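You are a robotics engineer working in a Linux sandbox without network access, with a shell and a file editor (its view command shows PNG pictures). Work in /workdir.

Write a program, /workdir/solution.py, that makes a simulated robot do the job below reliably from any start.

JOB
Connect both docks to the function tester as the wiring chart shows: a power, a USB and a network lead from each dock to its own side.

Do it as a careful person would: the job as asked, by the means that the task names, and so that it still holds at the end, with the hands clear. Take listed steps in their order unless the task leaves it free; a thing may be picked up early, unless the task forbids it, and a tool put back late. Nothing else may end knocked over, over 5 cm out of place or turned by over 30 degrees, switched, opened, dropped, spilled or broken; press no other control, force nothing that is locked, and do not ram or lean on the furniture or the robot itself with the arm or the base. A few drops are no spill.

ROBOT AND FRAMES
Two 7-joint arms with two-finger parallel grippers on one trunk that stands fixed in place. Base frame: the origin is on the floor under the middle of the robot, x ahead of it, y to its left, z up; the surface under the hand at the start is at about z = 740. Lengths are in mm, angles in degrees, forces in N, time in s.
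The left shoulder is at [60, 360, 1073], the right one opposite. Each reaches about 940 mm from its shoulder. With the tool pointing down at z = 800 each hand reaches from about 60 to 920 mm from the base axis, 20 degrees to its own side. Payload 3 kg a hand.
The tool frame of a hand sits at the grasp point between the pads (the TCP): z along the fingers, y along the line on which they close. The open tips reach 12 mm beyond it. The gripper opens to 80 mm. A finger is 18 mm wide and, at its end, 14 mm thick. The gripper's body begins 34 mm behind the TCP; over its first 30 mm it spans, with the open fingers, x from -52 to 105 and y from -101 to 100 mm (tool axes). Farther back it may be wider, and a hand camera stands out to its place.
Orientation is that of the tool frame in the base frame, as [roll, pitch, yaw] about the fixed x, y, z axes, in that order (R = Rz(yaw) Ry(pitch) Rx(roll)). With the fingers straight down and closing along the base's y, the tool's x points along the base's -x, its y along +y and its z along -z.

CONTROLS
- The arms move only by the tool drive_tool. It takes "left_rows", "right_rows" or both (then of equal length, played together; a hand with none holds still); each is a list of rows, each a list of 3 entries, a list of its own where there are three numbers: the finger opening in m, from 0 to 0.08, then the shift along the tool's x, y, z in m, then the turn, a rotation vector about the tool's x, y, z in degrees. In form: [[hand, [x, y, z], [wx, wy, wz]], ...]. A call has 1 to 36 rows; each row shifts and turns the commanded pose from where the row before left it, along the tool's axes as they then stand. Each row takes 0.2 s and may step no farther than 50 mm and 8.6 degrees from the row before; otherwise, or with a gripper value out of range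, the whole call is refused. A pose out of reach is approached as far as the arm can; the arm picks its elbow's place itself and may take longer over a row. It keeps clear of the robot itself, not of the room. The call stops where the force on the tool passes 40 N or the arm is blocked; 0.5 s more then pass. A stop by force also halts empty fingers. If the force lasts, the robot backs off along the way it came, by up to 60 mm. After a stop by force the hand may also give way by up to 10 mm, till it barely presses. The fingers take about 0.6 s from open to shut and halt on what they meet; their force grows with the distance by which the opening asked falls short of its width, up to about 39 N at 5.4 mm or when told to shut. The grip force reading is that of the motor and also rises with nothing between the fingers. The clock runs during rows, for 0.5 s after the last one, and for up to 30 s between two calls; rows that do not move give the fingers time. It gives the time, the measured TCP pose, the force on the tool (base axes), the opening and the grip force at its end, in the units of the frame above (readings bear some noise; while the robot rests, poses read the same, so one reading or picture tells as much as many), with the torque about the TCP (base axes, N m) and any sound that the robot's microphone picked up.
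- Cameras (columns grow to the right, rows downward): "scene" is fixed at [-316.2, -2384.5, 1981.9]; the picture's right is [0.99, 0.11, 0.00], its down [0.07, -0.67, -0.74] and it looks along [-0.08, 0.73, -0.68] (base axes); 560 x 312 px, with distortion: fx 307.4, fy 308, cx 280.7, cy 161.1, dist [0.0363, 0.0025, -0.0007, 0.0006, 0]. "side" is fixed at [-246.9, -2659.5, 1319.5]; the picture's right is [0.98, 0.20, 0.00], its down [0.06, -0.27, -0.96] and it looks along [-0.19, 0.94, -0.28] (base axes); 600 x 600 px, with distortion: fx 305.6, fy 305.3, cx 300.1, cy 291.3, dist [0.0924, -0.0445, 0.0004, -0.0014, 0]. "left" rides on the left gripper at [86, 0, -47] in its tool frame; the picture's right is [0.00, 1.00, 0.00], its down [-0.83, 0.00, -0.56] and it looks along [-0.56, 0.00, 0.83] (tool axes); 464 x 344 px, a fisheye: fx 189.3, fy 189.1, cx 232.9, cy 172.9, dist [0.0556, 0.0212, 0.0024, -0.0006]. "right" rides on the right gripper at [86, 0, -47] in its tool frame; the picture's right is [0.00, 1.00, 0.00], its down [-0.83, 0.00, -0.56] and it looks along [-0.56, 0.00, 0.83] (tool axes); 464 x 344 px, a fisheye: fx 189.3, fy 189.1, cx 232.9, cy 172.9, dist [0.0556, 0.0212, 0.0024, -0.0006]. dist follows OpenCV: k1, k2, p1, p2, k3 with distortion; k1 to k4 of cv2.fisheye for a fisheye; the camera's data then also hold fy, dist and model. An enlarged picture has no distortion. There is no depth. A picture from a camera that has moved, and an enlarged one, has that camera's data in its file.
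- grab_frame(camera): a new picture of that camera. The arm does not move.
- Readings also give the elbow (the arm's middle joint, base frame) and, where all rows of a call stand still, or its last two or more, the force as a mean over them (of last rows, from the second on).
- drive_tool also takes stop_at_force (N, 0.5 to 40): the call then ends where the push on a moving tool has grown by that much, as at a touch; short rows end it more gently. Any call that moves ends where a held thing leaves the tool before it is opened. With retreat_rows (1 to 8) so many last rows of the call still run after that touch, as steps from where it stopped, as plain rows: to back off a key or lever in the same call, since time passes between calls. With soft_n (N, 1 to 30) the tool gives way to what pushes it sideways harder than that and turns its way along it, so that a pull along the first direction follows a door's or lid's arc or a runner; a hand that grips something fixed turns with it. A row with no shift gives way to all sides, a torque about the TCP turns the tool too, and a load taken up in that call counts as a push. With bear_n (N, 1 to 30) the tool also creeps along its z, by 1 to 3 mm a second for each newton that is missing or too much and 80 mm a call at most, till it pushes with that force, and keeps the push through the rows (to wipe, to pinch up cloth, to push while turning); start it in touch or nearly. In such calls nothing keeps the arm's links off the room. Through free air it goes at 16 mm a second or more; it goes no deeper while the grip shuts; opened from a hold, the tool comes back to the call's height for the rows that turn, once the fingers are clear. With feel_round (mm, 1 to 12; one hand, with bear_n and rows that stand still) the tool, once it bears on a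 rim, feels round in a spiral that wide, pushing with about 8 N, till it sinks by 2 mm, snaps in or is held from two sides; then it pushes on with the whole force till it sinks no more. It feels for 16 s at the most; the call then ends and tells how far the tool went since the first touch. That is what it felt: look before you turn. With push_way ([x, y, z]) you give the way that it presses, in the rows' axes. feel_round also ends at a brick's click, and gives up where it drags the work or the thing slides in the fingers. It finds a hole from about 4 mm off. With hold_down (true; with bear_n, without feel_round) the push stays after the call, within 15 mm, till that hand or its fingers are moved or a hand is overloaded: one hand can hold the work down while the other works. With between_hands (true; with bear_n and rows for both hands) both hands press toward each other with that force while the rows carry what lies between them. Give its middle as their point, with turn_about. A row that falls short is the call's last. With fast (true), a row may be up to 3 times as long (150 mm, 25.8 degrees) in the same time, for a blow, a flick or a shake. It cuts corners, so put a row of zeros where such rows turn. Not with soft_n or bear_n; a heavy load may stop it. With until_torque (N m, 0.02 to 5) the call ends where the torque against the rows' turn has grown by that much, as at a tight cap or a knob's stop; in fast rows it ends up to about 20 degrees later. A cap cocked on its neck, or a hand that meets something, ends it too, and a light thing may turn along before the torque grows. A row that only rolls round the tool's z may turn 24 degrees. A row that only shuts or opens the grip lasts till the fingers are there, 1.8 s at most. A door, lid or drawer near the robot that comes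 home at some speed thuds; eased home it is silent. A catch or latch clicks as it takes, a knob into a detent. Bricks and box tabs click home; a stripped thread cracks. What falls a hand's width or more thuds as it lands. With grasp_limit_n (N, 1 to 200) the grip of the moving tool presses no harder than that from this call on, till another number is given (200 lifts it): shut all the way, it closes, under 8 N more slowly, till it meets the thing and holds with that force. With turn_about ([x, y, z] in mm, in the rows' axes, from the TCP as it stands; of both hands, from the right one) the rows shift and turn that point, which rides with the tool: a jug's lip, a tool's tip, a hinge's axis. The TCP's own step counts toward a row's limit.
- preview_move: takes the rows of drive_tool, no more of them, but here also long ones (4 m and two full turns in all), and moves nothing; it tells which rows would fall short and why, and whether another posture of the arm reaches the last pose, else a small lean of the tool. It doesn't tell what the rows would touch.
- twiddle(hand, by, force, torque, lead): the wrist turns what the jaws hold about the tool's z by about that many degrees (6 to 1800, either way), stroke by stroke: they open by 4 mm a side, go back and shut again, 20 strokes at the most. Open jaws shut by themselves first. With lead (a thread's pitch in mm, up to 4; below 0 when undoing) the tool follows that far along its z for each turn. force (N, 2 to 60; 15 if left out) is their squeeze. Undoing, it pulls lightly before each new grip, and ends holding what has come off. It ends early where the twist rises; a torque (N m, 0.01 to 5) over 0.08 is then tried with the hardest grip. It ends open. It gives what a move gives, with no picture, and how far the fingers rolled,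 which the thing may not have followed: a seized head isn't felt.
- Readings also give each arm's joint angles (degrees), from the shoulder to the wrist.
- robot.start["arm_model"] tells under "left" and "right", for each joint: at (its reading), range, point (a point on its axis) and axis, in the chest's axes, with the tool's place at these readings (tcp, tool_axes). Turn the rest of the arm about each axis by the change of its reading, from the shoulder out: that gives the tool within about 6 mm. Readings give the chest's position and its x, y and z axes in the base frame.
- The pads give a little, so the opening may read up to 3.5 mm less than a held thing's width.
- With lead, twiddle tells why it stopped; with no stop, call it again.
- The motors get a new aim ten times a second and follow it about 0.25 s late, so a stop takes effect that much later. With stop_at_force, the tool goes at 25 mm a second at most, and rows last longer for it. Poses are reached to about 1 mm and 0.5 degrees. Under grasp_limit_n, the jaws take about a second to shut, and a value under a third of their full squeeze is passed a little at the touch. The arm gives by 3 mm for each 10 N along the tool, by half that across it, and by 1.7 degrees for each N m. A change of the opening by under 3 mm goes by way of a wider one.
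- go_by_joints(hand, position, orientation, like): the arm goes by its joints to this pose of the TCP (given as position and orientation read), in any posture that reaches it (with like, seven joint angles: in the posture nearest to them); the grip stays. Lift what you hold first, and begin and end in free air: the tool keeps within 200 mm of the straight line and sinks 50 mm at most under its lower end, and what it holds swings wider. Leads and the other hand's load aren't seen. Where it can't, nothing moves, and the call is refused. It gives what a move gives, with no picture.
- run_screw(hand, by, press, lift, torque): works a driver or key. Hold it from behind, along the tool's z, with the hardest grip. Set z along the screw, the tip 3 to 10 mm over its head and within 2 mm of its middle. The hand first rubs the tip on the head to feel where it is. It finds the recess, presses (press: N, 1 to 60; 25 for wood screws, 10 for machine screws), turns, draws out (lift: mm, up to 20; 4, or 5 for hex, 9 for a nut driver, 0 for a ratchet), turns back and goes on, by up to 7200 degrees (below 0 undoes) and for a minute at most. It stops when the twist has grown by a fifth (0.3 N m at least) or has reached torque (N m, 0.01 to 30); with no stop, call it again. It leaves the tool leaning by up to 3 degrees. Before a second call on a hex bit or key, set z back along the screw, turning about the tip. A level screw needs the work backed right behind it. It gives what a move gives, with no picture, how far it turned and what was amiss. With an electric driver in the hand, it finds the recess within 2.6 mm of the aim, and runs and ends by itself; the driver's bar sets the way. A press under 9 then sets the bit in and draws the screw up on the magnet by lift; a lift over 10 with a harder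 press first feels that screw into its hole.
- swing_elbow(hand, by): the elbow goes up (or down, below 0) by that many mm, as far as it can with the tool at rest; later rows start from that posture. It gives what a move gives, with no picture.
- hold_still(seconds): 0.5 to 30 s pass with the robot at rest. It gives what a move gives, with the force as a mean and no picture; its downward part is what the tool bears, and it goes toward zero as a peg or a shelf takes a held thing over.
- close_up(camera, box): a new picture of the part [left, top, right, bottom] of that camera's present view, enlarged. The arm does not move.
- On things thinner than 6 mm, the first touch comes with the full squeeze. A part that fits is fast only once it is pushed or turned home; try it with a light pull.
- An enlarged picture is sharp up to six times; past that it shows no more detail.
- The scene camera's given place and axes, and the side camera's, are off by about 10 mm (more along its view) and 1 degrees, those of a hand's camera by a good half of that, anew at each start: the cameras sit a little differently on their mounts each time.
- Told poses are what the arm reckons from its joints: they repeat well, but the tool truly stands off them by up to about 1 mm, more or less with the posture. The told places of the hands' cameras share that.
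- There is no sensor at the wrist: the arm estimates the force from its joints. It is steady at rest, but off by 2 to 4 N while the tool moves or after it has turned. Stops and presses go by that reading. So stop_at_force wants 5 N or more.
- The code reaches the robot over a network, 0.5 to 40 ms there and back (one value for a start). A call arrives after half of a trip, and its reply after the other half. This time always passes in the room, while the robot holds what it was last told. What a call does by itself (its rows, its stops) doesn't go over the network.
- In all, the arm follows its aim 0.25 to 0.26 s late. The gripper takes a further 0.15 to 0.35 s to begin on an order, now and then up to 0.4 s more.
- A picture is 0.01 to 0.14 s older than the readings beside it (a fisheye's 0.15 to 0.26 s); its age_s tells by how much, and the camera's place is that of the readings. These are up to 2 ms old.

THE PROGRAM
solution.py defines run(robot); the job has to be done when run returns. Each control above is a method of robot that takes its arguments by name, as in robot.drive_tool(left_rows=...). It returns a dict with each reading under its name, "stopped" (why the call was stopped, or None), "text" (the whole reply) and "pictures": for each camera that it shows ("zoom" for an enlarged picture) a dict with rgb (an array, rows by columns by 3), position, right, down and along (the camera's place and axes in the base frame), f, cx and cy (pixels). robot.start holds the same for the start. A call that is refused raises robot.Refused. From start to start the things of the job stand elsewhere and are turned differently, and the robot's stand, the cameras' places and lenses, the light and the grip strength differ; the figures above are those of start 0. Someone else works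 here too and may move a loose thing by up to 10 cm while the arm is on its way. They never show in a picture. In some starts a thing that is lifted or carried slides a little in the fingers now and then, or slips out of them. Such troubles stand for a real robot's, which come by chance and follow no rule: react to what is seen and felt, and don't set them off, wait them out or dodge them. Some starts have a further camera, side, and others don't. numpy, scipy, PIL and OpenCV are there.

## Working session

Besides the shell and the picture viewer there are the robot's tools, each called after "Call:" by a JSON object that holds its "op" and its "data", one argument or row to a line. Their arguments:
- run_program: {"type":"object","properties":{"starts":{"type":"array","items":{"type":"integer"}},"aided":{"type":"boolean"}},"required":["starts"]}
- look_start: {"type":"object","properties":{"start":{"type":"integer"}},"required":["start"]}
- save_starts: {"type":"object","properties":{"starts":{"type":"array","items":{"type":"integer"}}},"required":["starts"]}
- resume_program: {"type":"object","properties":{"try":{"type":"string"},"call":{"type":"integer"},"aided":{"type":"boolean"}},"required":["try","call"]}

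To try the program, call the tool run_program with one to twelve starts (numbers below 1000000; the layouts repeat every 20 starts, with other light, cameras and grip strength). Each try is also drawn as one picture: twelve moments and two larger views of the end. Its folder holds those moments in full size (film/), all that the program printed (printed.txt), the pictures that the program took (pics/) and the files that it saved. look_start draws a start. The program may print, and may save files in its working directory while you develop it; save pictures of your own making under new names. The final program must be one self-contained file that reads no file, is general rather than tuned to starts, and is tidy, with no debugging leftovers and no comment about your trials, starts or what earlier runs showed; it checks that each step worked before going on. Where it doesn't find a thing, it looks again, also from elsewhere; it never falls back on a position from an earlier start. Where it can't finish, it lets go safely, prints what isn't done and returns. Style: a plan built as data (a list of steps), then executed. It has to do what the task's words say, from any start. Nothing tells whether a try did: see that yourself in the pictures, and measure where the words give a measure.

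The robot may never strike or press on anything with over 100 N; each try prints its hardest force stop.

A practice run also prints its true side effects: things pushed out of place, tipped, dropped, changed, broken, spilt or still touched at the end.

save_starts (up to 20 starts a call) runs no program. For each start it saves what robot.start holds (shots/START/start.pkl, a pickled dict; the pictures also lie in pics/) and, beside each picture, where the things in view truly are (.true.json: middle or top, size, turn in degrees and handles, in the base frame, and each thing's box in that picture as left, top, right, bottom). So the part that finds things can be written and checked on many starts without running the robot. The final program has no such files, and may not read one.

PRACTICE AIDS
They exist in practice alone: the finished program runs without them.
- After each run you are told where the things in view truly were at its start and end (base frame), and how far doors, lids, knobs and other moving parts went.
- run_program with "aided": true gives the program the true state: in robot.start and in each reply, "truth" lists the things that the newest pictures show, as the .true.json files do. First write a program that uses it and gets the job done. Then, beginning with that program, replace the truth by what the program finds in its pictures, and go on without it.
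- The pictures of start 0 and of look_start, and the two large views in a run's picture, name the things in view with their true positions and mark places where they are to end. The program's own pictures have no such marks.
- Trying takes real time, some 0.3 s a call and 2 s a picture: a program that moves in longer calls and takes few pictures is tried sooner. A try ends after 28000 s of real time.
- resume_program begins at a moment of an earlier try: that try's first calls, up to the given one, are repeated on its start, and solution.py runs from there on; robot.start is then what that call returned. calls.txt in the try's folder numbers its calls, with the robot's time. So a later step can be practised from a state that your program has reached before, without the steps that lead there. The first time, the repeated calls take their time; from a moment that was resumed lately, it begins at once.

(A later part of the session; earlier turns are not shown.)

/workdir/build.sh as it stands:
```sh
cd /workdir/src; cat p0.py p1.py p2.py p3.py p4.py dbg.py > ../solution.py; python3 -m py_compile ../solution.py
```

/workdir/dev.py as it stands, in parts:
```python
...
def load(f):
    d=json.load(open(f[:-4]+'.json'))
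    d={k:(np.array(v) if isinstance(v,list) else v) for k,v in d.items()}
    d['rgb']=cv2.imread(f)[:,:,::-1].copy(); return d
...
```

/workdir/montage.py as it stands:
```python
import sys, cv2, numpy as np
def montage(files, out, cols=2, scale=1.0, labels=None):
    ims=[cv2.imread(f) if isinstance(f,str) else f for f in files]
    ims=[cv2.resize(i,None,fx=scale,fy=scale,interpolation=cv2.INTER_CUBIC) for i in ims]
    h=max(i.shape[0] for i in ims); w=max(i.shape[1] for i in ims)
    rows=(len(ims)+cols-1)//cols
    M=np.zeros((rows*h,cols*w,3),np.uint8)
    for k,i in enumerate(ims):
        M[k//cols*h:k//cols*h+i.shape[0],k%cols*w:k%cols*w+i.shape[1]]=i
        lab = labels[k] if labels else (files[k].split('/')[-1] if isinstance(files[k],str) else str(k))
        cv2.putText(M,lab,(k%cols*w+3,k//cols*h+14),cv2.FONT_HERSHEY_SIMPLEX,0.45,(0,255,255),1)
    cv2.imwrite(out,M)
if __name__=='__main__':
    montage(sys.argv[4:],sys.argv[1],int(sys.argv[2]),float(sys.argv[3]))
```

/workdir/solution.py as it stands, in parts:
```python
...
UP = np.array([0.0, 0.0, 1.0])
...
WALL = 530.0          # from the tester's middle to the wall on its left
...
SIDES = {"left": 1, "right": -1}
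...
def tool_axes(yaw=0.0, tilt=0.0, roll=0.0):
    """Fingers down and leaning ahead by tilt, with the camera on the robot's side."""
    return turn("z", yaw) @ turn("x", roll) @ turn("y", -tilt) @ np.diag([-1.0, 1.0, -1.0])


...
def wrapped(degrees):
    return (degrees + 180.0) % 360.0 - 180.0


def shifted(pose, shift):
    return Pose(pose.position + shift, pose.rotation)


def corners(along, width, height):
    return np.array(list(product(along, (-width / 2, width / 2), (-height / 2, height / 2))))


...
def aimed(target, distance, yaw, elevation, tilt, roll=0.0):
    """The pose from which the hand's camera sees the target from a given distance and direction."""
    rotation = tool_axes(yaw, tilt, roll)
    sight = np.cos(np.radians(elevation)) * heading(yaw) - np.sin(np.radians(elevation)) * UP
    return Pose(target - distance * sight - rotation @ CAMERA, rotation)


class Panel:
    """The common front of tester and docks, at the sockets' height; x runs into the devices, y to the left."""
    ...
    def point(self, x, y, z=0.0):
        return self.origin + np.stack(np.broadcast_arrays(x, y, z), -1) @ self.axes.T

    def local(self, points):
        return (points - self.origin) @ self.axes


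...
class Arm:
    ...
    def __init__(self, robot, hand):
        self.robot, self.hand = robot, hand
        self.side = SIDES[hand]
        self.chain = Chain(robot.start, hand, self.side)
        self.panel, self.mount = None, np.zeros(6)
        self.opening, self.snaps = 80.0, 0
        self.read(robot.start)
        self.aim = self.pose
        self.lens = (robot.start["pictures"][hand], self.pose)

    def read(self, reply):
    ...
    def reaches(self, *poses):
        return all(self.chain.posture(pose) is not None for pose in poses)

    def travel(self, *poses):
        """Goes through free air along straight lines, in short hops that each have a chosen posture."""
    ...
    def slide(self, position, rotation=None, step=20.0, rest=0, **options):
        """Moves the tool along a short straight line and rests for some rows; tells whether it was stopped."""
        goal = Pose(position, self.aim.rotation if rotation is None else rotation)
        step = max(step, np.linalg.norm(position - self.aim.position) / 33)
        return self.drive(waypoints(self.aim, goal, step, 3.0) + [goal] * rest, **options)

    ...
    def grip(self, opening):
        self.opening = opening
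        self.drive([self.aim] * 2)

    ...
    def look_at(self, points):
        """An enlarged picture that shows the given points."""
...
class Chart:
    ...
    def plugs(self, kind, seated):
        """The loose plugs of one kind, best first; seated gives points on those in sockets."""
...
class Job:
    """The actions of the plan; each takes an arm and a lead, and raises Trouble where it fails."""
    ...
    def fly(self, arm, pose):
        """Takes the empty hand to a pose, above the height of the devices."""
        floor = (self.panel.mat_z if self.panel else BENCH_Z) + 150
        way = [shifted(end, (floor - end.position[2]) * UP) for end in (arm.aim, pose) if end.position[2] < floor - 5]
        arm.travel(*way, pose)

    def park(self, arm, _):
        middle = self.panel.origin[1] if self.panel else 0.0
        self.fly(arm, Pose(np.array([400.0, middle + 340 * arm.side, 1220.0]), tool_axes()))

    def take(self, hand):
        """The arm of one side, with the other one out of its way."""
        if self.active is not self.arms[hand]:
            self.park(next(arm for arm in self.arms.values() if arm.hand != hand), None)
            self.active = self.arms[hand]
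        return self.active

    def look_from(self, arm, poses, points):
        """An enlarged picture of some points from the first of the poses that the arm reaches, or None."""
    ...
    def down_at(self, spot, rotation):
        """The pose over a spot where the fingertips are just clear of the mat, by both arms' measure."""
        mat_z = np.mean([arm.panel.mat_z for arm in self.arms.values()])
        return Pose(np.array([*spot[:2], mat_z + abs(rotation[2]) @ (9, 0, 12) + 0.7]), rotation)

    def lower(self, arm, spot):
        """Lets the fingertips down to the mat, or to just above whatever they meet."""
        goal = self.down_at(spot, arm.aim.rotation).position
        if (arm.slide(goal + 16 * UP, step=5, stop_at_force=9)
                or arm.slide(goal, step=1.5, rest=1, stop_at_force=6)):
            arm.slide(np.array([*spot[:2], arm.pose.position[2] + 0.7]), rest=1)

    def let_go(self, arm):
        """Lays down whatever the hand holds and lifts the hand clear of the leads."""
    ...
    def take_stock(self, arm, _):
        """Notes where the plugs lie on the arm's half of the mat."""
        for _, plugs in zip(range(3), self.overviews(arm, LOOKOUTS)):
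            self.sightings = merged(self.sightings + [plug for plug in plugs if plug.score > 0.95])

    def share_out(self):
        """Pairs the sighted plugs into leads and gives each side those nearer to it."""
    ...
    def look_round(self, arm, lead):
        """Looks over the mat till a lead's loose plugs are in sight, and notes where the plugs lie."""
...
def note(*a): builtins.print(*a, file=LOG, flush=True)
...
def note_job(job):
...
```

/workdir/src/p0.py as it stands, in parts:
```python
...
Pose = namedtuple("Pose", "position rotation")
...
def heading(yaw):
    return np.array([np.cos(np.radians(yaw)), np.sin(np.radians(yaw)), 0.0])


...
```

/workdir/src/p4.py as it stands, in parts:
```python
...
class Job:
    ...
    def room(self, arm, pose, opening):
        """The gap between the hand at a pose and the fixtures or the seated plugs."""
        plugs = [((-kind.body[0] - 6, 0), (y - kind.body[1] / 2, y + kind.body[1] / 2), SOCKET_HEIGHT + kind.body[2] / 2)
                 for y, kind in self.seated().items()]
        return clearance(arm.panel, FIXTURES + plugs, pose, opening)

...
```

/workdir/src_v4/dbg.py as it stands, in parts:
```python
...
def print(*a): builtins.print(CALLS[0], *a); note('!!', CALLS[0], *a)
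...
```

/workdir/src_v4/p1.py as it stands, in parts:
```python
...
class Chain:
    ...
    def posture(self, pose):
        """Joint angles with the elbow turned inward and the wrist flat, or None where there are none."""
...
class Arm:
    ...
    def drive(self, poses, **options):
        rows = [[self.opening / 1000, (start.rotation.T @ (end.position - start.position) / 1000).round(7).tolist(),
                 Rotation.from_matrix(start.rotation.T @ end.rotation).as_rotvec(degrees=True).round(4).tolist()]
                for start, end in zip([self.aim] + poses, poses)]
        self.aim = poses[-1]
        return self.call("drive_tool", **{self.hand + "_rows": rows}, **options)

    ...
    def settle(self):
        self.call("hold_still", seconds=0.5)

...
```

View /workdir/v/a.png

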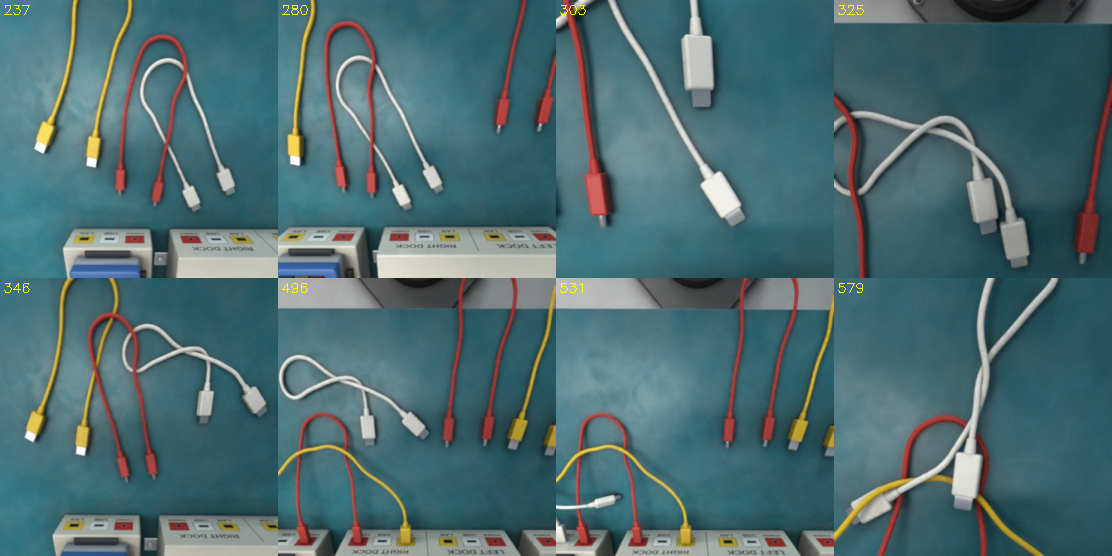

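```bash
cd /workdir && cp -r src src_v5 && cat > mkx.py <<'EOF'
"""python3 mkx.py RUN experiment.py : solution.py = program + dbg + calibration of RUN + experiment"""
import sys,re
log=open('runs/%s/log.txt'%sys.argv[1]).read()
cal=[[float(v) for v in m.split()] for m in re.findall(r'calibrated \d+ \[(.*?)\]',log)]
src=''.join(open('src/%s.py'%n).read() for n in 'p0 p1 p2 p3 p4 dbg'.split())
src+='''
CAL=%r
def resumed(robot):
    job=Job(robot); note_job(job)
    for arm,c in zip(job.arms.values(),CAL):
        note('calibrated 0',np.array(c))
        arm.mount=np.array(c[:6]); arm.panel=job.panel=Panel(*c[6:]); arm.chain.elbow_room=c[7]+WALL-125 if arm.side>0 else 520.0
        arm.opening=round(arm.width) if arm.width>20 else 30.0
    job.active=min(job.arms.values(),key=lambda a:a.pose.position[2])
    return job
'''%cal+open(sys.argv[2]).read()
src=src.replace('self.lens = (robot.start["pictures"][hand], self.pose)','self.lens = (robot.start["pictures"].get(hand) or robot.grab_frame(camera=hand)["pictures"][hand], self.pose)')
open('solution.py','w').write(src); compile(src,'solution.py','exec')
EOF
cat > src/x_bight.py <<'EOF'
def watch(job, arm, spot, tag):
    other = job.arms['left' if arm.hand == 'right' else 'right']
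    v = other.look_at(spot + corners((-130, 130), 160, 260)); note('watch', tag)

def bight(job, arm, lead, goal_y, goal_x=-270):
    job.take(arm.hand)
    job.look_round(arm, lead)
    a, b = lead.plugs
    note('courses', len(a.course), len(b.course))
    k = min(range(20, min(len(a.course), len(b.course))), key=lambda k: np.linalg.norm(a.course[k].point - b.course[k].point))
    mid = (a.course[k].point + b.course[k].point) / 2; yaw = a.course[k].yaw
    note('apex', k, job.panel.local(mid), yaw, job.panel.local(a.middle))
    view = job.look_from(arm, [aimed(mid, 225, arm.panel.yaw, e, t) for e, t in ((82, -15), (88, -25), (95, -30))], mid + corners((-80, 80), 160, 0))
    facing = np.degrees(np.arctan2(*((a.middle + b.middle) / 2 - mid)[1::-1]))
    for ty in (yaw, yaw + 180):
        ty = wrapped(ty)
        pose = job.down_at(mid, tool_axes(ty, 0))
        end = job.down_at(arm.panel.point(goal_x, goal_y), tool_axes(ty - facing + arm.panel.yaw, 0))
        note('yaw', ty, arm.reaches(pose), arm.reaches(end))
        if arm.reaches(pose, end): break
    arm.grip(16.0); job.fly(arm, shifted(pose, 55 * UP))
    other = job.arms['left' if arm.hand == 'right' else 'right']
    try: job.fly(other, aimed(mid + 100 * UP + 60 * arm.panel.inward, 420, -other.side * 90, 20, 30))
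    except Trouble as t: note('no watcher', t)
    job.lower(arm, pose.position); arm.grip(0.0); note('width', arm.width)
    for h in (60, 130, 220):
        arm.slide(pose.position + h * UP, step=8, rest=2); note('force', arm.force)
        watch(job, arm, mid + 100 * UP + 60 * arm.panel.inward, h)
    H = 190.0
    top = shifted(end, (H - 5) * arm.panel.inward + 220 * UP)
    top = shifted(end, 130 * arm.panel.inward + 220 * UP)
    arm.travel(top)
    for back, h in ((130, 170), (100, 140), (65, 100), (35, 55), (12, 20), (0, 3)):
        arm.slide(end.position + back * arm.panel.inward + h * UP, step=8, rest=1)
        if h in (170, 100, 3): watch(job, arm, end.position + 100 * UP + 100 * arm.panel.inward, (back, h))
    job.let_go(arm)
    job.park(other, None)
    for p in range(2): lead.plugs[p] = lead.plugs[p]._replace(middle=arm.panel.point(goal_x + 160, goal_y + 52 * p - 26, -30))
    job.look_round(arm, lead)

def run(robot):
    job = resumed(robot)
    for hand in SIDES: job.take_stock(job.take(hand), None)
    job.share_out()
    L = {(l.hand, l.kind.name): l for l in job.leads}
    bight(job, job.arms['right'], L['right', 'USB'], -50)
    bight(job, job.arms['right'], L['right', 'power'], -150)
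EOF
python3 mkx.py 020_start17 src/x_bight.py
```

```text
(no output)
```

Call:
{"op": "resume_program", "data": {
  "try": "020_start17",
  "call": 109
}}

```text
start 17: the program ran to its end; ended at 334 s after 145 calls; force stops 0; side effects: none; picture: runs/021_start17/film.png
truly, at the start (base frame, mm): power lead middle [463.0, 42.0, 743.0]; power plug middle [558.0, 82.0, 746.0], turned -82.0 degrees; power plug middle [565.0, 30.0, 746.0], turned -82.0 degrees; usb lead middle [410.0, 219.0, 742.0]; usb plug middle [487.0, 287.0, 744.0], turned -63.0 degrees; usb plug middle [511.0, 241.0, 744.0], turned -66.0 degrees; network lead middle [427.0, 165.0, 744.0]; network plug middle [532.0, 178.0, 747.0], turned -96.0 degrees; network plug middle [524.0, 127.0, 747.0], turned -99.0 degrees; power lead middle [512.0, -153.0, 745.0]; power plug middle [618.0, -142.0, 746.0], turned -98.0 degrees; power plug middle [602.0, -194.0, 746.0], turned -94.0 degrees; usb lead middle [527.0, -118.0, 742.0]; usb plug middle [602.0, -47.0, 744.0], turned -61.0 degrees; usb plug middle [626.0, -93.0, 744.0], turned -62.0 degrees; network lead middle [471.0, -213.0, 743.0]
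truly, at the end (base frame, mm): power lead middle [463.0, 42.0, 743.0]; power plug middle [558.0, 82.0, 746.0], turned -82.0 degrees; power plug middle [565.0, 30.0, 746.0], turned -82.0 degrees; usb lead middle [410.0, 219.0, 742.0]; usb plug middle [487.0, 287.0, 744.0], turned -63.0 degrees; usb plug middle [511.0, 241.0, 744.0], turned -66.0 degrees; network lead middle [427.0, 165.0, 744.0]; network plug middle [532.0, 178.0, 747.0], turned -96.0 degrees; network plug middle [524.0, 127.0, 747.0], turned -99.0 degrees; power lead middle [429.0, -142.0, 755.0]; power plug middle [509.0, -93.0, 752.0], turned -100.0 degrees; power plug middle [518.0, -172.0, 748.0], turned -65.0 degrees; usb lead middle [527.0, -117.0, 742.0]; usb plug middle [602.0, -47.0, 744.0], turned -61.0 degrees; usb plug middle [627.0, -92.0, 744.0], turned -63.0 degrees; network lead middle [471.0, -213.0, 743.0]
```

```bash
cd /workdir && grep -v "pic\|^stock" runs/021_start17/log.txt | cut -c1-200; python3 pics.py 021_start17 5 0.55 28-200
```

```text
   * 0 l [ 400.   349.8 1219.9] F [-0.4  1.6 -0.4] w 30.1  ['2.00 times; it has an f, cx and cy of its own']
   * 0 r [ 718.5 -328.4 1007.9] F [1.7 0.8 0.5] w 30.1  ['2.00 times; it has an f, cx and cy of its own']
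calibrated 0 [ -1.95   3.1    2.7   -0.49  -0.37  -0.28 679.54   9.91 774.91   0.21]
calibrated 0 [ -2.46   2.32   5.71  -0.06   0.04  -0.1  679.67  11.36 776.39   0.14]
== right USB lead [-68.0, -220.0] (-53,-102 30° 1.37) (-77,-57 30° 1.37)
courses 50 50
apex 32 [-208.37 -158.31  -31.1 ] -60.0 [ -52.5 -101.5  -31.1]
yaw -60.0 True True
width 0.0
force [ 0.2 -0.8  0.3]
watch 60
force [-0.5  0.1 -0.6]
watch 130
force [ 0.1  1.4 -0.3]
watch 220
watch (130, 170)
watch (65, 100)
watch (0, 3)
== right USB lead [-68.0, -220.0] (-52,-102 24° 1.38) (-76,-55 30° 1.36)
== right power lead [-104.0, -184.0] (-75,-205 -6° 1.40) (-60,-152 -6° 1.40)
courses 50 50
apex 32 [-230.17 -143.8   -29.6 ] -102.0 [ -75.5 -205.   -29.6]
yaw -102.0 True True
width 2.9
force [ 0.7  0.4 -1.1]
watch 60
force [1.1 0.7 0.4]
watch 130
force [ 0.1  1.2 -1.1]
watch 220
watch (130, 170)
watch (65, 100)
watch (0, 3)
== right power lead [-104.0, -184.0] (-162,-181 24° 1.40) (-171,-102 -12° 1.40)
```

View /workdir/v/a.png

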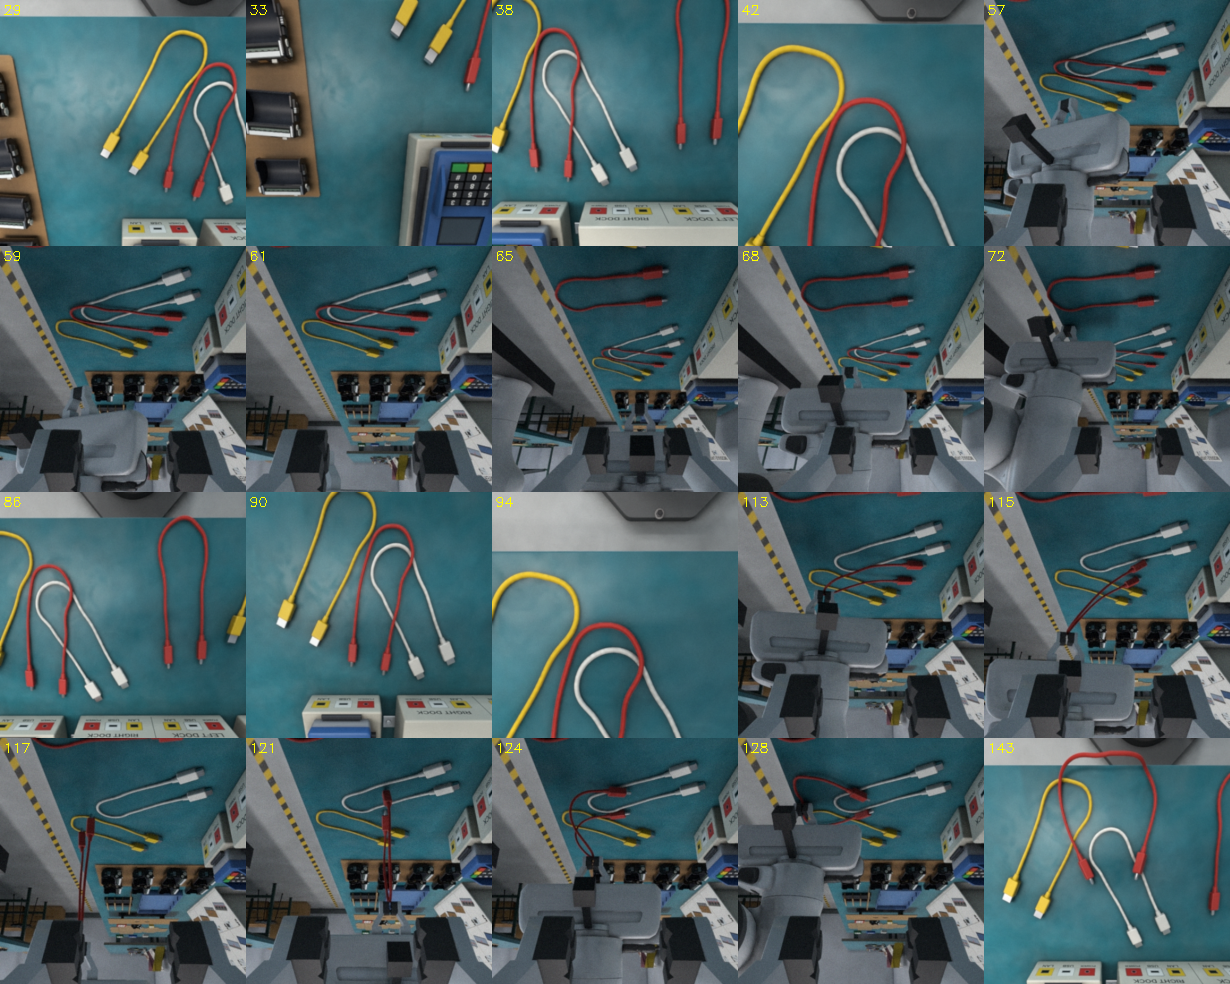

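```bash
cd /workdir && cat t21.py; head -30 t16.py; cat t18.py | head -30
```

```text
from t16 import *
from multiprocessing import Pool
class R: start=pickle.load(open('shots/0/start.pkl','rb'))
def cell(a):
    hand,px,py,x,y,yaw=a
    job=Job(R); arm=job.arms[hand]; P=Panel(px,py,775.6,0); job.panel=P
    for m in job.arms.values(): m.panel=P
    arm.chain.elbow_room=py+WALL-125 if arm.side>0 else 520
    g=Pose(job.down_at(P.point(x,arm.side*y)-4*heading(arm.side*yaw)),tool_axes(arm.side*yaw,TILT))
    q=[arm.chain.posture(shifted(g,h*UP)) for h in (0,55,135)]
    if job.room(arm,g,29)<2.5: return 'c'
    if any(v is None for v in q[:2]): return 'x'
    if q[2] is None: return 'h'
    return 'j' if abs(np.diff(q,axis=0)).max()>35 else '.'
if __name__=='__main__':
  with Pool(8) as pool:
    for hand in SIDES:
      for px,py in ((529,10),(529,110),(579,10),(679,10),(679,110)):
        row=[]
        for ys,xs in (((26,80),(-200,-170,-150)),((124,200),(-150,-110,-85)),((270,324),(-165,-140,-120))):
            for x in xs:
                row.append('/'.join(''.join(pool.map(cell,[(hand,px,py,x,y,w) for w in (-75,-40,0,40,75)])) for y in ys))
            row.append('|')
        print(hand[0],px,'%3d'%py,' '.join(row))
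import pickle,time,sys
for f in ('p0','p1','p2','p3','p4'): exec(open(f'src/{f}.py').read())
np.set_printoptions(precision=2, suppress=True, linewidth=200)
def note_reply(*a): pass
def note(*a): print(*a)
def brief(panel, plugs): return ' '.join('(%.0f,%.0f %.0f° %.2f)' % (*panel.local(p.middle)[:2], wrapped(p.yaw), p.score) for p in plugs)
from pics import table, picture
from montage import montage
import glob,re
def show(im): return np.nan_to_num(im).clip(0,255).astype(np.uint8)[:,:,::-1].copy()
def setup(run):
    class R: start=pickle.load(open('shots/0/start.pkl','rb'))
    job=Job(R)
    cal=[np.array(re.search(r'\[(.*)\]',l).group(1).split(),float) for l in open(glob.glob('runs/%s'%run)[0]+'/log.txt') if l.startswith('calibrated')]
    for a,c in zip(job.arms.values(),cal):
        a.mount=c[:6]; a.panel=job.panel=Panel(*c[6:]); a.chain.elbow_room=c[7]+WALL-125 if a.side>0 else 520
    return job,table(run)
def case(run,call,hand,name,xy,done):
    job,T=setup(run); arm=job.arms[hand]
    for l in job.leads:
        if l.hand[0]+l.kind.name[0] in done: l.empty=[]
    lead=[l for l in job.leads if l.hand==hand and l.kind.name==name][0]
    view=View(picture(T[call]),arm.mount); job.look_from=lambda *a: view
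    lead.plugs=[Plug(lead.kind,arm.panel.point(*xy[:2],-30),xy[2],1)]
    chart=job.examine(arm,lead,0); plug=lead.plugs[0]
    im=show(view.rgb); print(run,call,brief(arm.panel,[plug]))
    for p,_ in chart.trace(plug): cv2.circle(im,tuple(int(v) for v in view.project(p)),2,(255,0,255),-1)
    for fp,col in ((True,(0,255,0)),(False,(255,128,0))):
        t0=time.time(); g=job.best_grasp(arm,lead,chart,plug,fp)
        print('   ',fp,g and (round(g.cost,1),round(g.opening),g.thickness,round(tool_yaw(g.pose.rotation))),'%.1fs'%(time.time()-t0))
from t16 import *
def stock_views(run):
    job,T=setup(run); L=open(glob.glob('runs/%s'%run)[0]+'/log.txt').read().split('\n')
    out=[]
    for k,i in enumerate([i for i,l in enumerate(L) if l.startswith('calibrated')][-2:]):
        arm=list(job.arms.values())[k]
        for l in L[i+1:i+4]:
            if l.startswith('    pic'): out.append((arm,View(picture(T[int(l.split()[1])]),arm.mount)))
    return job,out
if __name__=='__main__':
    ims=[];labs=[]
    for run,x,y in (('018_start16',-180,20),('018_start6',-180,40),('018_start6',-200,-210),('017_start14',-200,10),('018_start1',-190,210),('017_start4',-200,40),('018_start2',-130,90),('018_start15',-200,230)):
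        job,vs=stock_views(run)
        best=None
        for arm,v in vs:
            yy,xx=np.meshgrid(np.arange(y+65,y-65,-.45),np.arange(x+65,x-65,-.45))
            im=v.sample(arm.panel.point(xx,yy,-32)); c=np.isnan(im).mean()*10+np.linalg.norm(v.origin-arm.panel.point(x,y))/300
            if best is None or c<best[0]: best=c,im
        ims.append(show(best[1])); labs.append(run)
    montage(ims,'v/a.png',4,1,labs)
```

```bash
cd /workdir && nproc && cat > t24.py <<'EOF'
from t16 import *
from multiprocessing import Pool
class R: start=pickle.load(open('shots/0/start.pkl','rb'))
job=Job(R)
def cell(a):
    hand,py,x,y,yaw,z=a
    arm=job.arms[hand]; arm.chain.elbow_room=py+WALL-125 if arm.side>0 else 520
    q=arm.chain.posture(Pose(np.array([x,y,z],float),tool_axes(yaw,0)))
    return '.' if q is None else '#'
if __name__=='__main__':
  print(job.arms['left'].chain.low,job.arms['left'].chain.high)
  ys=range(480,-440,-40)
  with Pool(4) as pool:
    for hand in SIDES:
      for yaw in (90,-90):
        print(hand,yaw,'y 480..-400; z=753 | z=960')
        for x in (450,400,350,300,250,200):
            print(x,' | '.join(''.join(pool.map(cell,[(hand,10,x,y,yaw,z) for y in ys])) for z in (753,960)))
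EOF
time python3 t24.py
```

```text
2
[-164.  -99. -164.    6. -164.  -33. -209.] [164.  99. 164. 174. 164. 179. 119.]
left 90 y 480..-400; z=753 | z=960
450 ##################..... | .#######....#####......
400 #################...... | ########......##.......
350 #################...... | ##.#.##................
300 ....############....... | .......................
250 .......########........ | .......................
200 ........######......... | .......................
left -90 y 480..-400; z=753 | z=960
450 #####################.. | .####################..
400 ######################. | ######################.
350 ######################. | ##.#.#################.
300 ....################### | ........###############
250 .......################ | .........##############
200 ........############### | ..........#############
right 90 y 480..-400; z=753 | z=960
450 ....################### | ....###################
400 ...#################### | ...####################
350 ...#################### | ...####################
300 ..##################### | ..###############......
250 ..################..... | ..##############.......
200 ..###############...... | ..#############........
right -90 y 480..-400; z=753 | z=960
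450 .......################ | ........#####....######
400 ........############### | .........##......######
350 ........############### | ..................##..#
300 .........############## | .......................
250 ..........########..... | .......................
200 ...........######...... | .......................
real	0m11.562s
user	0m15.945s
sys	0m0.265s
```

```bash
cd /workdir && cat > src/x_bight.py <<'EOF'
def bight(job, arm, lead, goal_y, goal_x=-270, extra=40, watch=False):
    job.take(arm.hand)
    job.look_round(arm, lead)
    a, b = lead.plugs
    k = min(range(20, min(len(a.course), len(b.course))), key=lambda k: np.linalg.norm(a.course[k].point - b.course[k].point))
    mid = (a.course[k].point + b.course[k].point) / 2; yaw = a.course[k].yaw
    front = (a.middle + b.middle) / 2
    note('apex', k, job.panel.local(mid), yaw, np.linalg.norm(front - mid))
    facing = np.degrees(np.arctan2(*(front - mid)[1::-1]))
    ty = wrapped(yaw if abs(wrapped(yaw + 90 * arm.side)) < 90 else yaw + 180)
    for tilt in (0, 15, -15, 25, -25):
        pose = job.down_at(mid, tool_axes(ty, tilt))
        if arm.reaches(pose): break
    for tilt in (0, 15, -15, 25, -25):
        end = job.down_at(arm.panel.point(goal_x, goal_y), tool_axes(arm.panel.yaw - 90 * arm.side, tilt))
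        if arm.reaches(end): break
    arm.grip(14.0); job.fly(arm, shifted(pose, 55 * UP))
    job.lower(arm, pose.position); arm.grip(0.0); note('width', arm.width)
    H = 185.0
    arm.drive([shifted(pose, 210 * np.sin(t) * UP + 160 * (1 - np.cos(t)) * heading(facing)) for t in np.radians(np.linspace(3, 90, 30))]); note('force', arm.force)
    arm.travel(shifted(end, (H + extra) * arm.panel.inward + 215 * UP))
    arm.settle()
    arm.drive([shifted(end, H * np.cos(t) * UP + UP + (H * (1 - np.sin(t)) + extra * (1 - t / np.pi * 2)) * arm.panel.inward) for t in np.radians(np.linspace(0, 90, 34))])
    job.let_go(arm)
    for p in range(2): lead.plugs[p] = lead.plugs[p]._replace(middle=arm.panel.point(goal_x + 160, goal_y + 52 * p - 26, -30))
    job.look_round(arm, lead)

def run(robot):
    job = resumed(robot)
    for hand in SIDES: job.take_stock(job.take(hand), None)
    job.share_out()
    L = {(l.hand, l.kind.name): l for l in job.leads}
    R, F = job.arms['right'], job.arms['left']
    bight(job, R, L['right', 'network'], -280)
    bight(job, R, L['right', 'power'], -165, extra=60)
    bight(job, R, L['right', 'USB'], -55, -290, extra=80)
    bight(job, F, L['left', 'power'], 55, -290, extra=20)
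EOF
python3 mkx.py 020_start17 src/x_bight.py
```

```text
(no output)
```

Call:
{"op": "resume_program", "data": {
  "try": "020_start17",
  "call": 109
}}

```text
start 17: the program ran to its end; ended at 385 s after 143 calls; force stops 0; side effects: none; picture: runs/022_start17/film.png
truly, at the start (base frame, mm): power lead middle [463.0, 42.0, 743.0]; power plug middle [558.0, 82.0, 746.0], turned -82.0 degrees; power plug middle [565.0, 30.0, 746.0], turned -82.0 degrees; usb lead middle [410.0, 219.0, 742.0]; usb plug middle [487.0, 287.0, 744.0], turned -63.0 degrees; usb plug middle [511.0, 241.0, 744.0], turned -66.0 degrees; network lead middle [427.0, 165.0, 744.0]; network plug middle [532.0, 178.0, 747.0], turned -96.0 degrees; network plug middle [524.0, 127.0, 747.0], turned -99.0 degrees; power lead middle [512.0, -153.0, 745.0]; power plug middle [618.0, -142.0, 746.0], turned -98.0 degrees; power plug middle [602.0, -194.0, 746.0], turned -94.0 degrees; usb lead middle [527.0, -118.0, 742.0]; usb plug middle [602.0, -47.0, 744.0], turned -61.0 degrees; usb plug middle [626.0, -93.0, 744.0], turned -62.0 degrees; network lead middle [471.0, -213.0, 743.0]
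truly, at the end (base frame, mm): power lead middle [466.0, 42.0, 743.0]; power plug middle [565.0, 83.0, 746.0], turned -81.0 degrees; power plug middle [565.0, 30.0, 746.0], turned -82.0 degrees; usb lead middle [410.0, 219.0, 742.0]; usb plug middle [487.0, 287.0, 744.0], turned -63.0 degrees; usb plug middle [511.0, 241.0, 744.0], turned -66.0 degrees; network lead middle [427.0, 165.0, 744.0]; network plug middle [532.0, 178.0, 747.0], turned -96.0 degrees; network plug middle [524.0, 127.0, 747.0], turned -99.0 degrees; power lead middle [557.0, -64.0, 743.0]; power plug middle [615.0, -132.0, 746.0], turned -166.0 degrees; power plug middle [583.0, -175.0, 746.0], turned -155.0 degrees; usb lead middle [451.0, -45.0, 744.0]; usb plug middle [549.0, -12.0, 748.0], turned -91.0 degrees; usb plug middle [552.0, -76.0, 745.0], turned -89.0 degrees; network lead middle [474.0, -274.0, 743.0]
```

```bash
cd /workdir && grep -v "pic\|^stock" runs/022_start17/log.txt | cut -c1-200; python3 pics.py 022_start17 4 0.62 34-200
```

```text
   * 0 l [ 399.9  349.8 1220. ] F [-0.4  1.6 -0.4] w 30.1  ['2.00 times; it has an f, cx and cy of its own']
   * 0 r [ 718.7 -328.2 1007.9] F [1.7 0.8 0.5] w 30.1  ['2.00 times; it has an f, cx and cy of its own']
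calibrated 0 [ -1.95   3.1    2.7   -0.49  -0.37  -0.28 679.54   9.91 774.91   0.21]
calibrated 0 [ -2.46   2.32   5.71  -0.06   0.04  -0.1  679.67  11.36 776.39   0.14]
== right network lead [-32.0, -256.0] (-135,-298 -30° 1.40) (-109,-253 -30° 1.40)
apex 32 [-263.14 -189.61  -28.6 ] -108.0 164.9570033942946
width 2.4
force [ 0.4 -1.7 -0.9]
== right network lead [-32.0, -256.0] (-111,-316 0° 1.40) (-103,-256 0° 1.40)
== right power lead [-104.0, -184.0] (-77,-205 -6° 1.40) (-60,-152 -6° 1.40)
apex 32 [-230.89 -143.44  -29.6 ] -103.5 166.13110344659722
width 2.9
force [ 0.3 -0.5  0.1]
== right power lead [-104.0, -184.0] (-101,-191 0° 1.40) (-108,-130 0° 1.40)
== right USB lead [-68.0, -220.0] (-52,-103 24° 1.37) (-77,-57 30° 1.38)
apex 32 [-208.9  -158.52  -31.1 ] -60.0 164.3665210580925
width 2.9
force [-1.   0.  -0.3]
== right USB lead [-68.0, -220.0] (-126,-87 0° 1.36) (-127,-22 0° 1.33)
== left power lead [104.0, 184.0] (-115,20 6° 1.40) (-121,72 6° 1.40)
apex 28 [-274.65   21.1   -31.08] -46.5 158.11250343919494
width 0.0
force [-1.1  1.   0.1]
== left power lead [104.0, 184.0] (-115,19 6° 1.40) (-115,72 12° 1.40)
```

View /workdir/v/a.png

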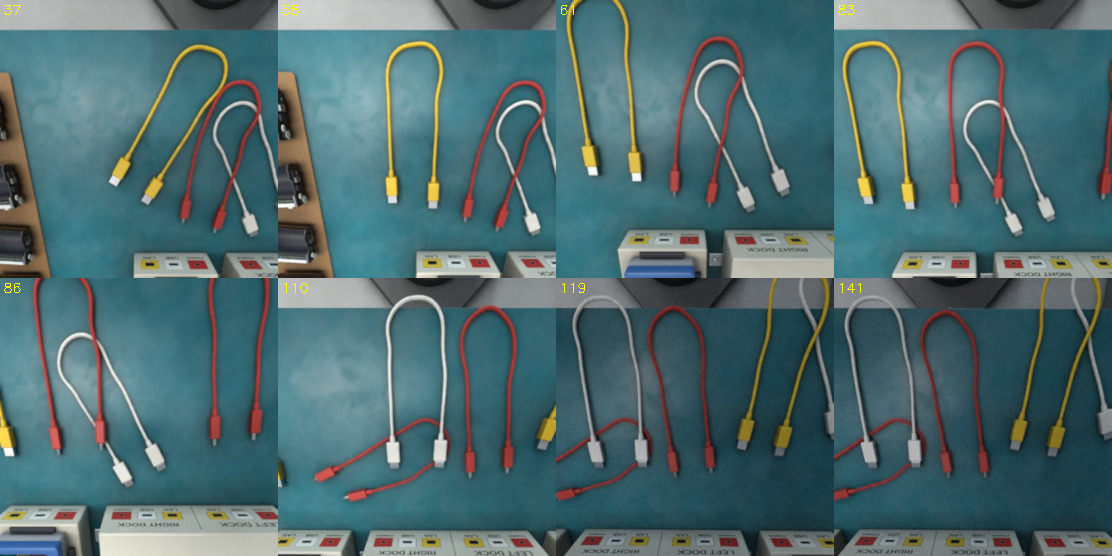

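```bash
cd /workdir && grep -h "refused hop" runs/0*/log.txt | cut -c1-190 | head -12; grep -n "calibrated" -A4 runs/020_start1/log.txt | tail -5; grep -n "calibrated" -A4 runs/020_start14/log.txt | tail -5
python3 - <<'EOF'
s=open('src/x_bight.py').read()
s=s[:s.index('def run(robot)')]
s=s.replace("for t in np.radians(np.linspace(3, 90, 30))]); note('force', arm.force)","for t in np.radians(np.linspace(3, 90, 30))]); note('force', arm.force)\n    arm.slide(arm.aim.position + 100 * UP, step=10); arm.look_at(arm.aim.position - 200 * UP + corners((-150, 150), 300, 200))")
s+='''
def probe(job, arm):
    job.take(arm.hand)
    for y, yaw, tilt in ((295, 25, 5), (350, 0, 20), (295, 0, 20), (350, 60, 20), (350, -40, 20), (330, -90, 0)):
        for x in range(500, 280, -15):
            pose = Pose(np.array([x, y, 790.0]), tool_axes(yaw, tilt))
            q = arm.chain.posture(pose)
            if q is None: note('probe', y, yaw, tilt, x, 'no posture', last); break
            if x == 500: job.fly(arm, pose)
            try:
                r = arm.robot.go_by_joints(hand=arm.hand, position=pose.position.tolist(), orientation=Rotation.from_matrix(pose.rotation).as_euler('xyz', degrees=True).tolist(), like=q.tolist())
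                arm.read(r); arm.aim = pose; last = arm.angles.round()
                if abs(arm.angles - q).max() > 8: note('   differs', x, q.round(), last)
            except arm.robot.Refused as e:
                note('probe', y, yaw, tilt, x, q.round(), last, str(e)[:200]); break
        arm.travel(Pose(np.array([500, y, 860.0]), tool_axes(yaw, tilt)))

def run(robot):
    job = resumed(robot)
    for hand in SIDES: job.take_stock(job.take(hand), None)
    job.share_out()
    L = {(l.hand, l.kind.name): l for l in job.leads}
    R, F = job.arms['right'], job.arms['left']
    bight(job, R, L['left', 'USB'], 316, -235, 30)
    probe(job, F)
'''
s=s.replace("    job.look_round(arm, lead)\n    a, b","    a, b").replace("    job.look_round(arm, lead)\n","    job.look_round(job.take(lead.hand), lead)\n")
open('src/x_link.py','w').write(s)
EOF
python3 mkx.py 020_start1 src/x_link.py
```

```text
  refused hop [375.17 248.37 891.02] [375.17 248.37 810.29] [ 27.    0.3 -16.3 164.6 -78.4   9.4 112.4] [ 96.54  28.02 -78.08 167.06 -58.84 -14.85 107.5 ]
  refused hop [375.26 248.51 891.02] [375.26 248.51 810.29] [ 25.8   0.5 -15.4 164.6 -79.    9.  112.9] [ 96.48  28.14 -78.09 167.05 -58.96 -15.   107.49]
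  refused hop [336.59 116.96 891.08] [336.59 116.96 850.89] [ 29.6  -4.9  22.2 163.6  77.6   6.9 -91.2] [ 32.9   14.65  -8.68 164.84 -48.03 -21.07   5.74]
  refused hop [372.73 220.63 808.81] [342.55 253.25 808.81] [-20.8   5.8  31.2 166.8 -54.3   5.9  76.4] [-46.84   5.46  53.64 168.76 -62.27   7.71  90.79]
  refused hop [402.39 144.88 810.43] [356.83 191.59 810.43] [ 96.9  20.2 -56.3 167.1  -2.6 -10.7  56.7] [102.35  31.85 -75.14 167.92 -53.26 -24.63  88.11]
  refused hop [353.8  294.83 890.91] [353.8  294.83 829.33] [-24.9 -14.5  48.1 172.8  32.1  19.1  16.1] [-51.83   5.33  49.92 168.87 -63.15   6.69  84.98]
  refused hop [353.8  294.83 890.91] [353.8  294.83 808.8 ] [-32.1  -7.2  53.9 173.8  24.2   9.2  22.3] [-51.83   5.33  49.92 168.87 -63.15   6.69  84.98]
  refused hop [353.8  294.83 808.8 ] [374.1  305.29 808.8 ] [-131.3   -2.5  136.3  172.7  -34.6    1.5   63.9] [  8.08  10.35  -4.8  158.94   5.58   5.77  -2.08]
21:calibrated 42 [  0.29  -3.76  -3.49   0.61   0.01   0.28 530.16  10.42 776.72  -0.08] 0.1
22-    pic 115
23-    pic 119
24-    pic 123
25-stock right power lead (-99,-188 -36° 1.40) (-71,-144 -36° 1.39)
21:calibrated 42 [ -0.13   1.87  -6.65   0.44   0.17   0.61 529.97  10.55 776.51   0.06] 0.13
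22-    pic 115
23-    pic 119
24-    pic 123
25-stock right power lead (-57,-131 0° 1.40) (-56,-183 0° 1.40)
```

Call:
{"op": "resume_program", "data": {
  "try": "020_start1",
  "call": 123
}}

```text
start 1: the program crashed; ended at 222 s after 47 calls; force stops 0; side effects: wt lead left usb is still touched; wt lead left network is still touched; picture: runs/023_start1/film.png
truly, at the start (base frame, mm): power lead middle [364.0, 96.0, 743.0]; power plug middle [467.0, 96.0, 746.0], turned -104.0 degrees; power plug middle [454.0, 46.0, 746.0], turned -104.0 degrees; usb lead middle [374.0, 251.0, 745.0]; usb plug middle [462.0, 305.0, 744.0], turned -78.0 degrees; usb plug middle [477.0, 255.0, 744.0], turned -72.0 degrees; network lead middle [370.0, 222.0, 745.0]; network plug middle [471.0, 191.0, 747.0], turned -121.0 degrees; network plug middle [442.0, 145.0, 747.0], turned -122.0 degrees; power lead middle [361.0, -100.0, 743.0]; power plug middle [459.0, -133.0, 746.0], turned -123.0 degrees; power plug middle [430.0, -177.0, 746.0], turned -123.0 degrees; usb lead middle [353.0, -21.0, 742.0]; usb plug middle [456.0, -30.0, 744.0], turned -110.0 degrees; usb plug middle [438.0, -79.0, 744.0], turned -110.0 degrees; network lead middle [329.0, -207.0, 743.0]
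truly, at the end (base frame, mm): power lead middle [364.0, 96.0, 743.0]; power plug middle [467.0, 96.0, 746.0], turned -104.0 degrees; power plug middle [454.0, 46.0, 746.0], turned -104.0 degrees; usb lead middle [465.0, 282.0, 957.0]; usb plug middle [457.0, 313.0, 859.0], turned -70.0 degrees; usb plug middle [473.0, 253.0, 857.0], turned -70.0 degrees; network lead middle [464.0, 281.0, 950.0]; network plug middle [454.0, 297.0, 826.0], turned -61.0 degrees; network plug middle [491.0, 236.0, 878.0], turned -63.0 degrees; power lead middle [361.0, -100.0, 743.0]; power plug middle [459.0, -133.0, 746.0], turned -123.0 degrees; power plug middle [430.0, -177.0, 746.0], turned -123.0 degrees; usb lead middle [353.0, -21.0, 742.0]; usb plug middle [456.0, -30.0, 744.0], turned -110.0 degrees; usb plug middle [438.0, -79.0, 744.0], turned -110.0 degrees; network lead middle [329.0, -207.0, 743.0]
Traceback (most recent call last):
  File "solution.py", line 1446, in run
    bight(job, R, L['left', 'USB'], 316, -235, 30)
    ~~~~~^^^^^^^^^^^^^^^^^^^^^^^^^^^^^^^^^^^^^^^^^
  File "solution.py", line 1416, in bight
    arm.travel(shifted(end, (H + extra) * arm.panel.inward + 215 * UP))
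    ~~~~~~~~~~^^^^^^^^^^^^^^^^^^^^^^^^^^^^^^^^^^^^^^^^^^^^^^^^^^^^^^^^^
  File "solution.py", line 232, in travel
    raise Trouble("the %s arm cannot reach there" % self.hand)
<run_path>.Trouble: the right arm cannot reach there
```

```bash
cd /workdir && grep -v "^stock" runs/023_start1/log.txt | tr '\n' '|' | sed 's/|    pic / p/g' | tr '|' '\n' | cut -c1-330; python3 pics.py 023_start1 3 0.7 14-18 40-200
```

```text
   * 0 l [ 399.7  350.3 1219.9] F [0.9 0.  0.2] w 29.4  ['2.10 times; it has an f, cx and cy of its own']
   * 0 r [ 568.4 -329.4 1008.6] F [-1.7  0.6  1.1] w 29.8  ['2.10 times; it has an f, cx and cy of its own']
calibrated 0 [  5.24  -0.02  -7.65   0.18   0.32  -0.24 529.74  10.48 775.22   0.01]
calibrated 0 [  0.29  -3.76  -3.49   0.61   0.01   0.28 530.16  10.42 776.72  -0.08] p8 p12 p16 p24 p28 p32
apex 32 [-218.32  219.26  -32.6 ] -66.0 166.54309233064046
width 3.5
force [-1.2  2.   0.2]
   * 44 r [ 464.3  279.2 1027.2] F [-0.5  1.8 -1.1] w 3.5  ['right hand out of reach, approached as far as the arm can: row 8 (row 8: the arm would meet the other arm; short by 8.0 mm and 0.0'] p45
```

View /workdir/v/a.png

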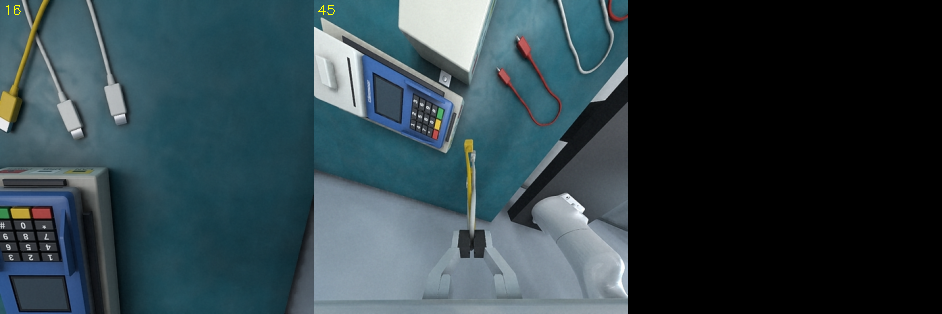

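```bash
cd /workdir && cat > src/x_probe.py <<'EOF'
def probe(job, arm):
    job.take(arm.hand)
    for y, yaw, tilt, roll in ((295, 25, 5, 0), (295, 25, -20, 0), (350, 0, 20, 0), (295, 0, 20, 0), (350, 60, 20, 0), (350, -40, 20, 0), (330, -90, 0, 0), (330, -90, 0, 14), (330, -90, 0, -14), (250, -90, -25, 14), (250, -90, 25, 14), (150, -90, 0, 0), (60, -90, 0, 0), (60, 0, 20, 0)):
        last = None
        for x in range(470, 170, -15):
            pose = Pose(np.array([x, y, 790.0]), tool_axes(yaw, tilt, roll))
            q = arm.chain.posture(pose)
            if q is None: note('probe', y, yaw, tilt, roll, x, 'no posture', last); break
            if x == 470: job.fly(arm, pose)
            try:
                r = arm.robot.go_by_joints(hand=arm.hand, position=pose.position.tolist(), orientation=Rotation.from_matrix(pose.rotation).as_euler('xyz', degrees=True).tolist(), like=q.tolist())
                arm.read(r); arm.aim = pose; last = arm.angles.round()
                if abs(arm.angles - q).max() > 12: note('   differs', x, q.round(), last)
            except arm.robot.Refused as e:
                note('probe', y, yaw, tilt, roll, x, q.round(), last, str(e)[:200]); break
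        else: note('probe', y, yaw, tilt, roll, x, 'all', last)
        arm.travel(Pose(np.array([470, y, 830.0]), tool_axes(yaw, tilt)))

def run(robot):
    job = resumed(robot)
    probe(job, job.arms['left'])
EOF
python3 mkx.py 020_start1 src/x_probe.py
```

```text
(no output)
```

Call:
{"op": "resume_program", "data": {
  "try": "020_start1",
  "call": 123
}}

```text
start 1: the program crashed; ended at 173 s after 23 calls; force stops 1, the hardest at 40 N; side effects: wt unit left is still touched; picture: runs/024_start1/film.png
truly, at the start (base frame, mm): power lead middle [364.0, 96.0, 743.0]; power plug middle [467.0, 96.0, 746.0], turned -104.0 degrees; power plug middle [454.0, 46.0, 746.0], turned -104.0 degrees; usb lead middle [374.0, 251.0, 745.0]; usb plug middle [462.0, 305.0, 744.0], turned -78.0 degrees; usb plug middle [477.0, 255.0, 744.0], turned -72.0 degrees; network lead middle [370.0, 222.0, 745.0]; network plug middle [471.0, 191.0, 747.0], turned -121.0 degrees; network plug middle [442.0, 145.0, 747.0], turned -122.0 degrees; power lead middle [361.0, -100.0, 743.0]; power plug middle [459.0, -133.0, 746.0], turned -123.0 degrees; power plug middle [430.0, -177.0, 746.0], turned -123.0 degrees; usb lead middle [353.0, -21.0, 742.0]; usb plug middle [456.0, -30.0, 744.0], turned -110.0 degrees; usb plug middle [438.0, -79.0, 744.0], turned -110.0 degrees; network lead middle [329.0, -207.0, 743.0]
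truly, at the end (base frame, mm): power lead middle [364.0, 96.0, 743.0]; power plug middle [467.0, 96.0, 746.0], turned -104.0 degrees; power plug middle [454.0, 46.0, 746.0], turned -104.0 degrees; usb lead middle [374.0, 251.0, 745.0]; usb plug middle [462.0, 305.0, 744.0], turned -78.0 degrees; usb plug middle [477.0, 255.0, 744.0], turned -72.0 degrees; network lead middle [370.0, 222.0, 745.0]; network plug middle [471.0, 191.0, 747.0], turned -121.0 degrees; network plug middle [442.0, 145.0, 747.0], turned -122.0 degrees; power lead middle [361.0, -100.0, 743.0]; power plug middle [459.0, -133.0, 746.0], turned -123.0 degrees; power plug middle [430.0, -177.0, 746.0], turned -123.0 degrees; usb lead middle [353.0, -21.0, 742.0]; usb plug middle [456.0, -30.0, 744.0], turned -110.0 degrees; usb plug middle [438.0, -79.0, 744.0], turned -110.0 degrees; network lead middle [329.0, -207.0, 743.0]
Traceback (most recent call last):
  File "solution.py", line 1416, in run
    probe(job, job.arms['left'])
    ~~~~~^^^^^^^^^^^^^^^^^^^^^^^
  File "solution.py", line 1404, in probe
    if x == 470: job.fly(arm, pose)
                 ~~~~~~~^^^^^^^^^^^
  File "solution.py", line 784, in fly
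    arm.travel(*way, pose)
    ~~~~~~~~~~^^^^^^^^^^^^
  File "solution.py", line 239, in travel
    self.hop(goal, posture)
    ~~~~~~~~^^^^^^^^^^^^^^^
  File "solution.py", line 257, in hop
    raise Trouble("the %s arm was stopped on its way" % self.hand)
<run_path>.Trouble: the left arm was stopped on its way
```

```bash
cd /workdir && grep -v "^stock\|^calib" runs/024_start1/log.txt | sed 's/\. / /g; s/  */ /g' | cut -c1-300 | head -60
```

```text
 * 0 l [ 399.6 350.4 1220 ] F [0.9 0 0.2] w 29.4 ['2.10 times; it has an f, cx and cy of its own']
 * 0 r [ 568.2 -329.4 1008.5] F [-1.7 0.6 1.1] w 29.8 ['2.10 times; it has an f, cx and cy of its own']
probe 295 25 5 0 335 no posture [ 5 9 -7 166 -72 1 95.]
 * 21 l [471.1 295 802.8] F [0.8 2 2 ] w 29.4 stopped (left hand): the force on the tool passed its limit at 40 N (the re 
```

```bash
cd /workdir && python3 - <<'EOF'
s=open('src/x_probe.py').read()
s=s.replace("        last = None\n","        last = None; first = True\n").replace("            q = arm.chain.posture(pose)\n","            if job.room(arm, pose, 30) < 25: continue\n            q = arm.chain.posture(pose)\n").replace("if x == 470: job.fly(arm, pose)","if first: job.fly(arm, pose); first = False")
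s=s.replace("        arm.travel(Pose(np.array([470, y, 830.0]), tool_axes(yaw, tilt)))","        arm.travel(Pose(np.array([440, y, 900.0]), tool_axes(yaw, 0)))")
open('src/x_probe.py','w').write(s)
EOF
python3 mkx.py 020_start1 src/x_probe.py
```

```text
(no output)
```

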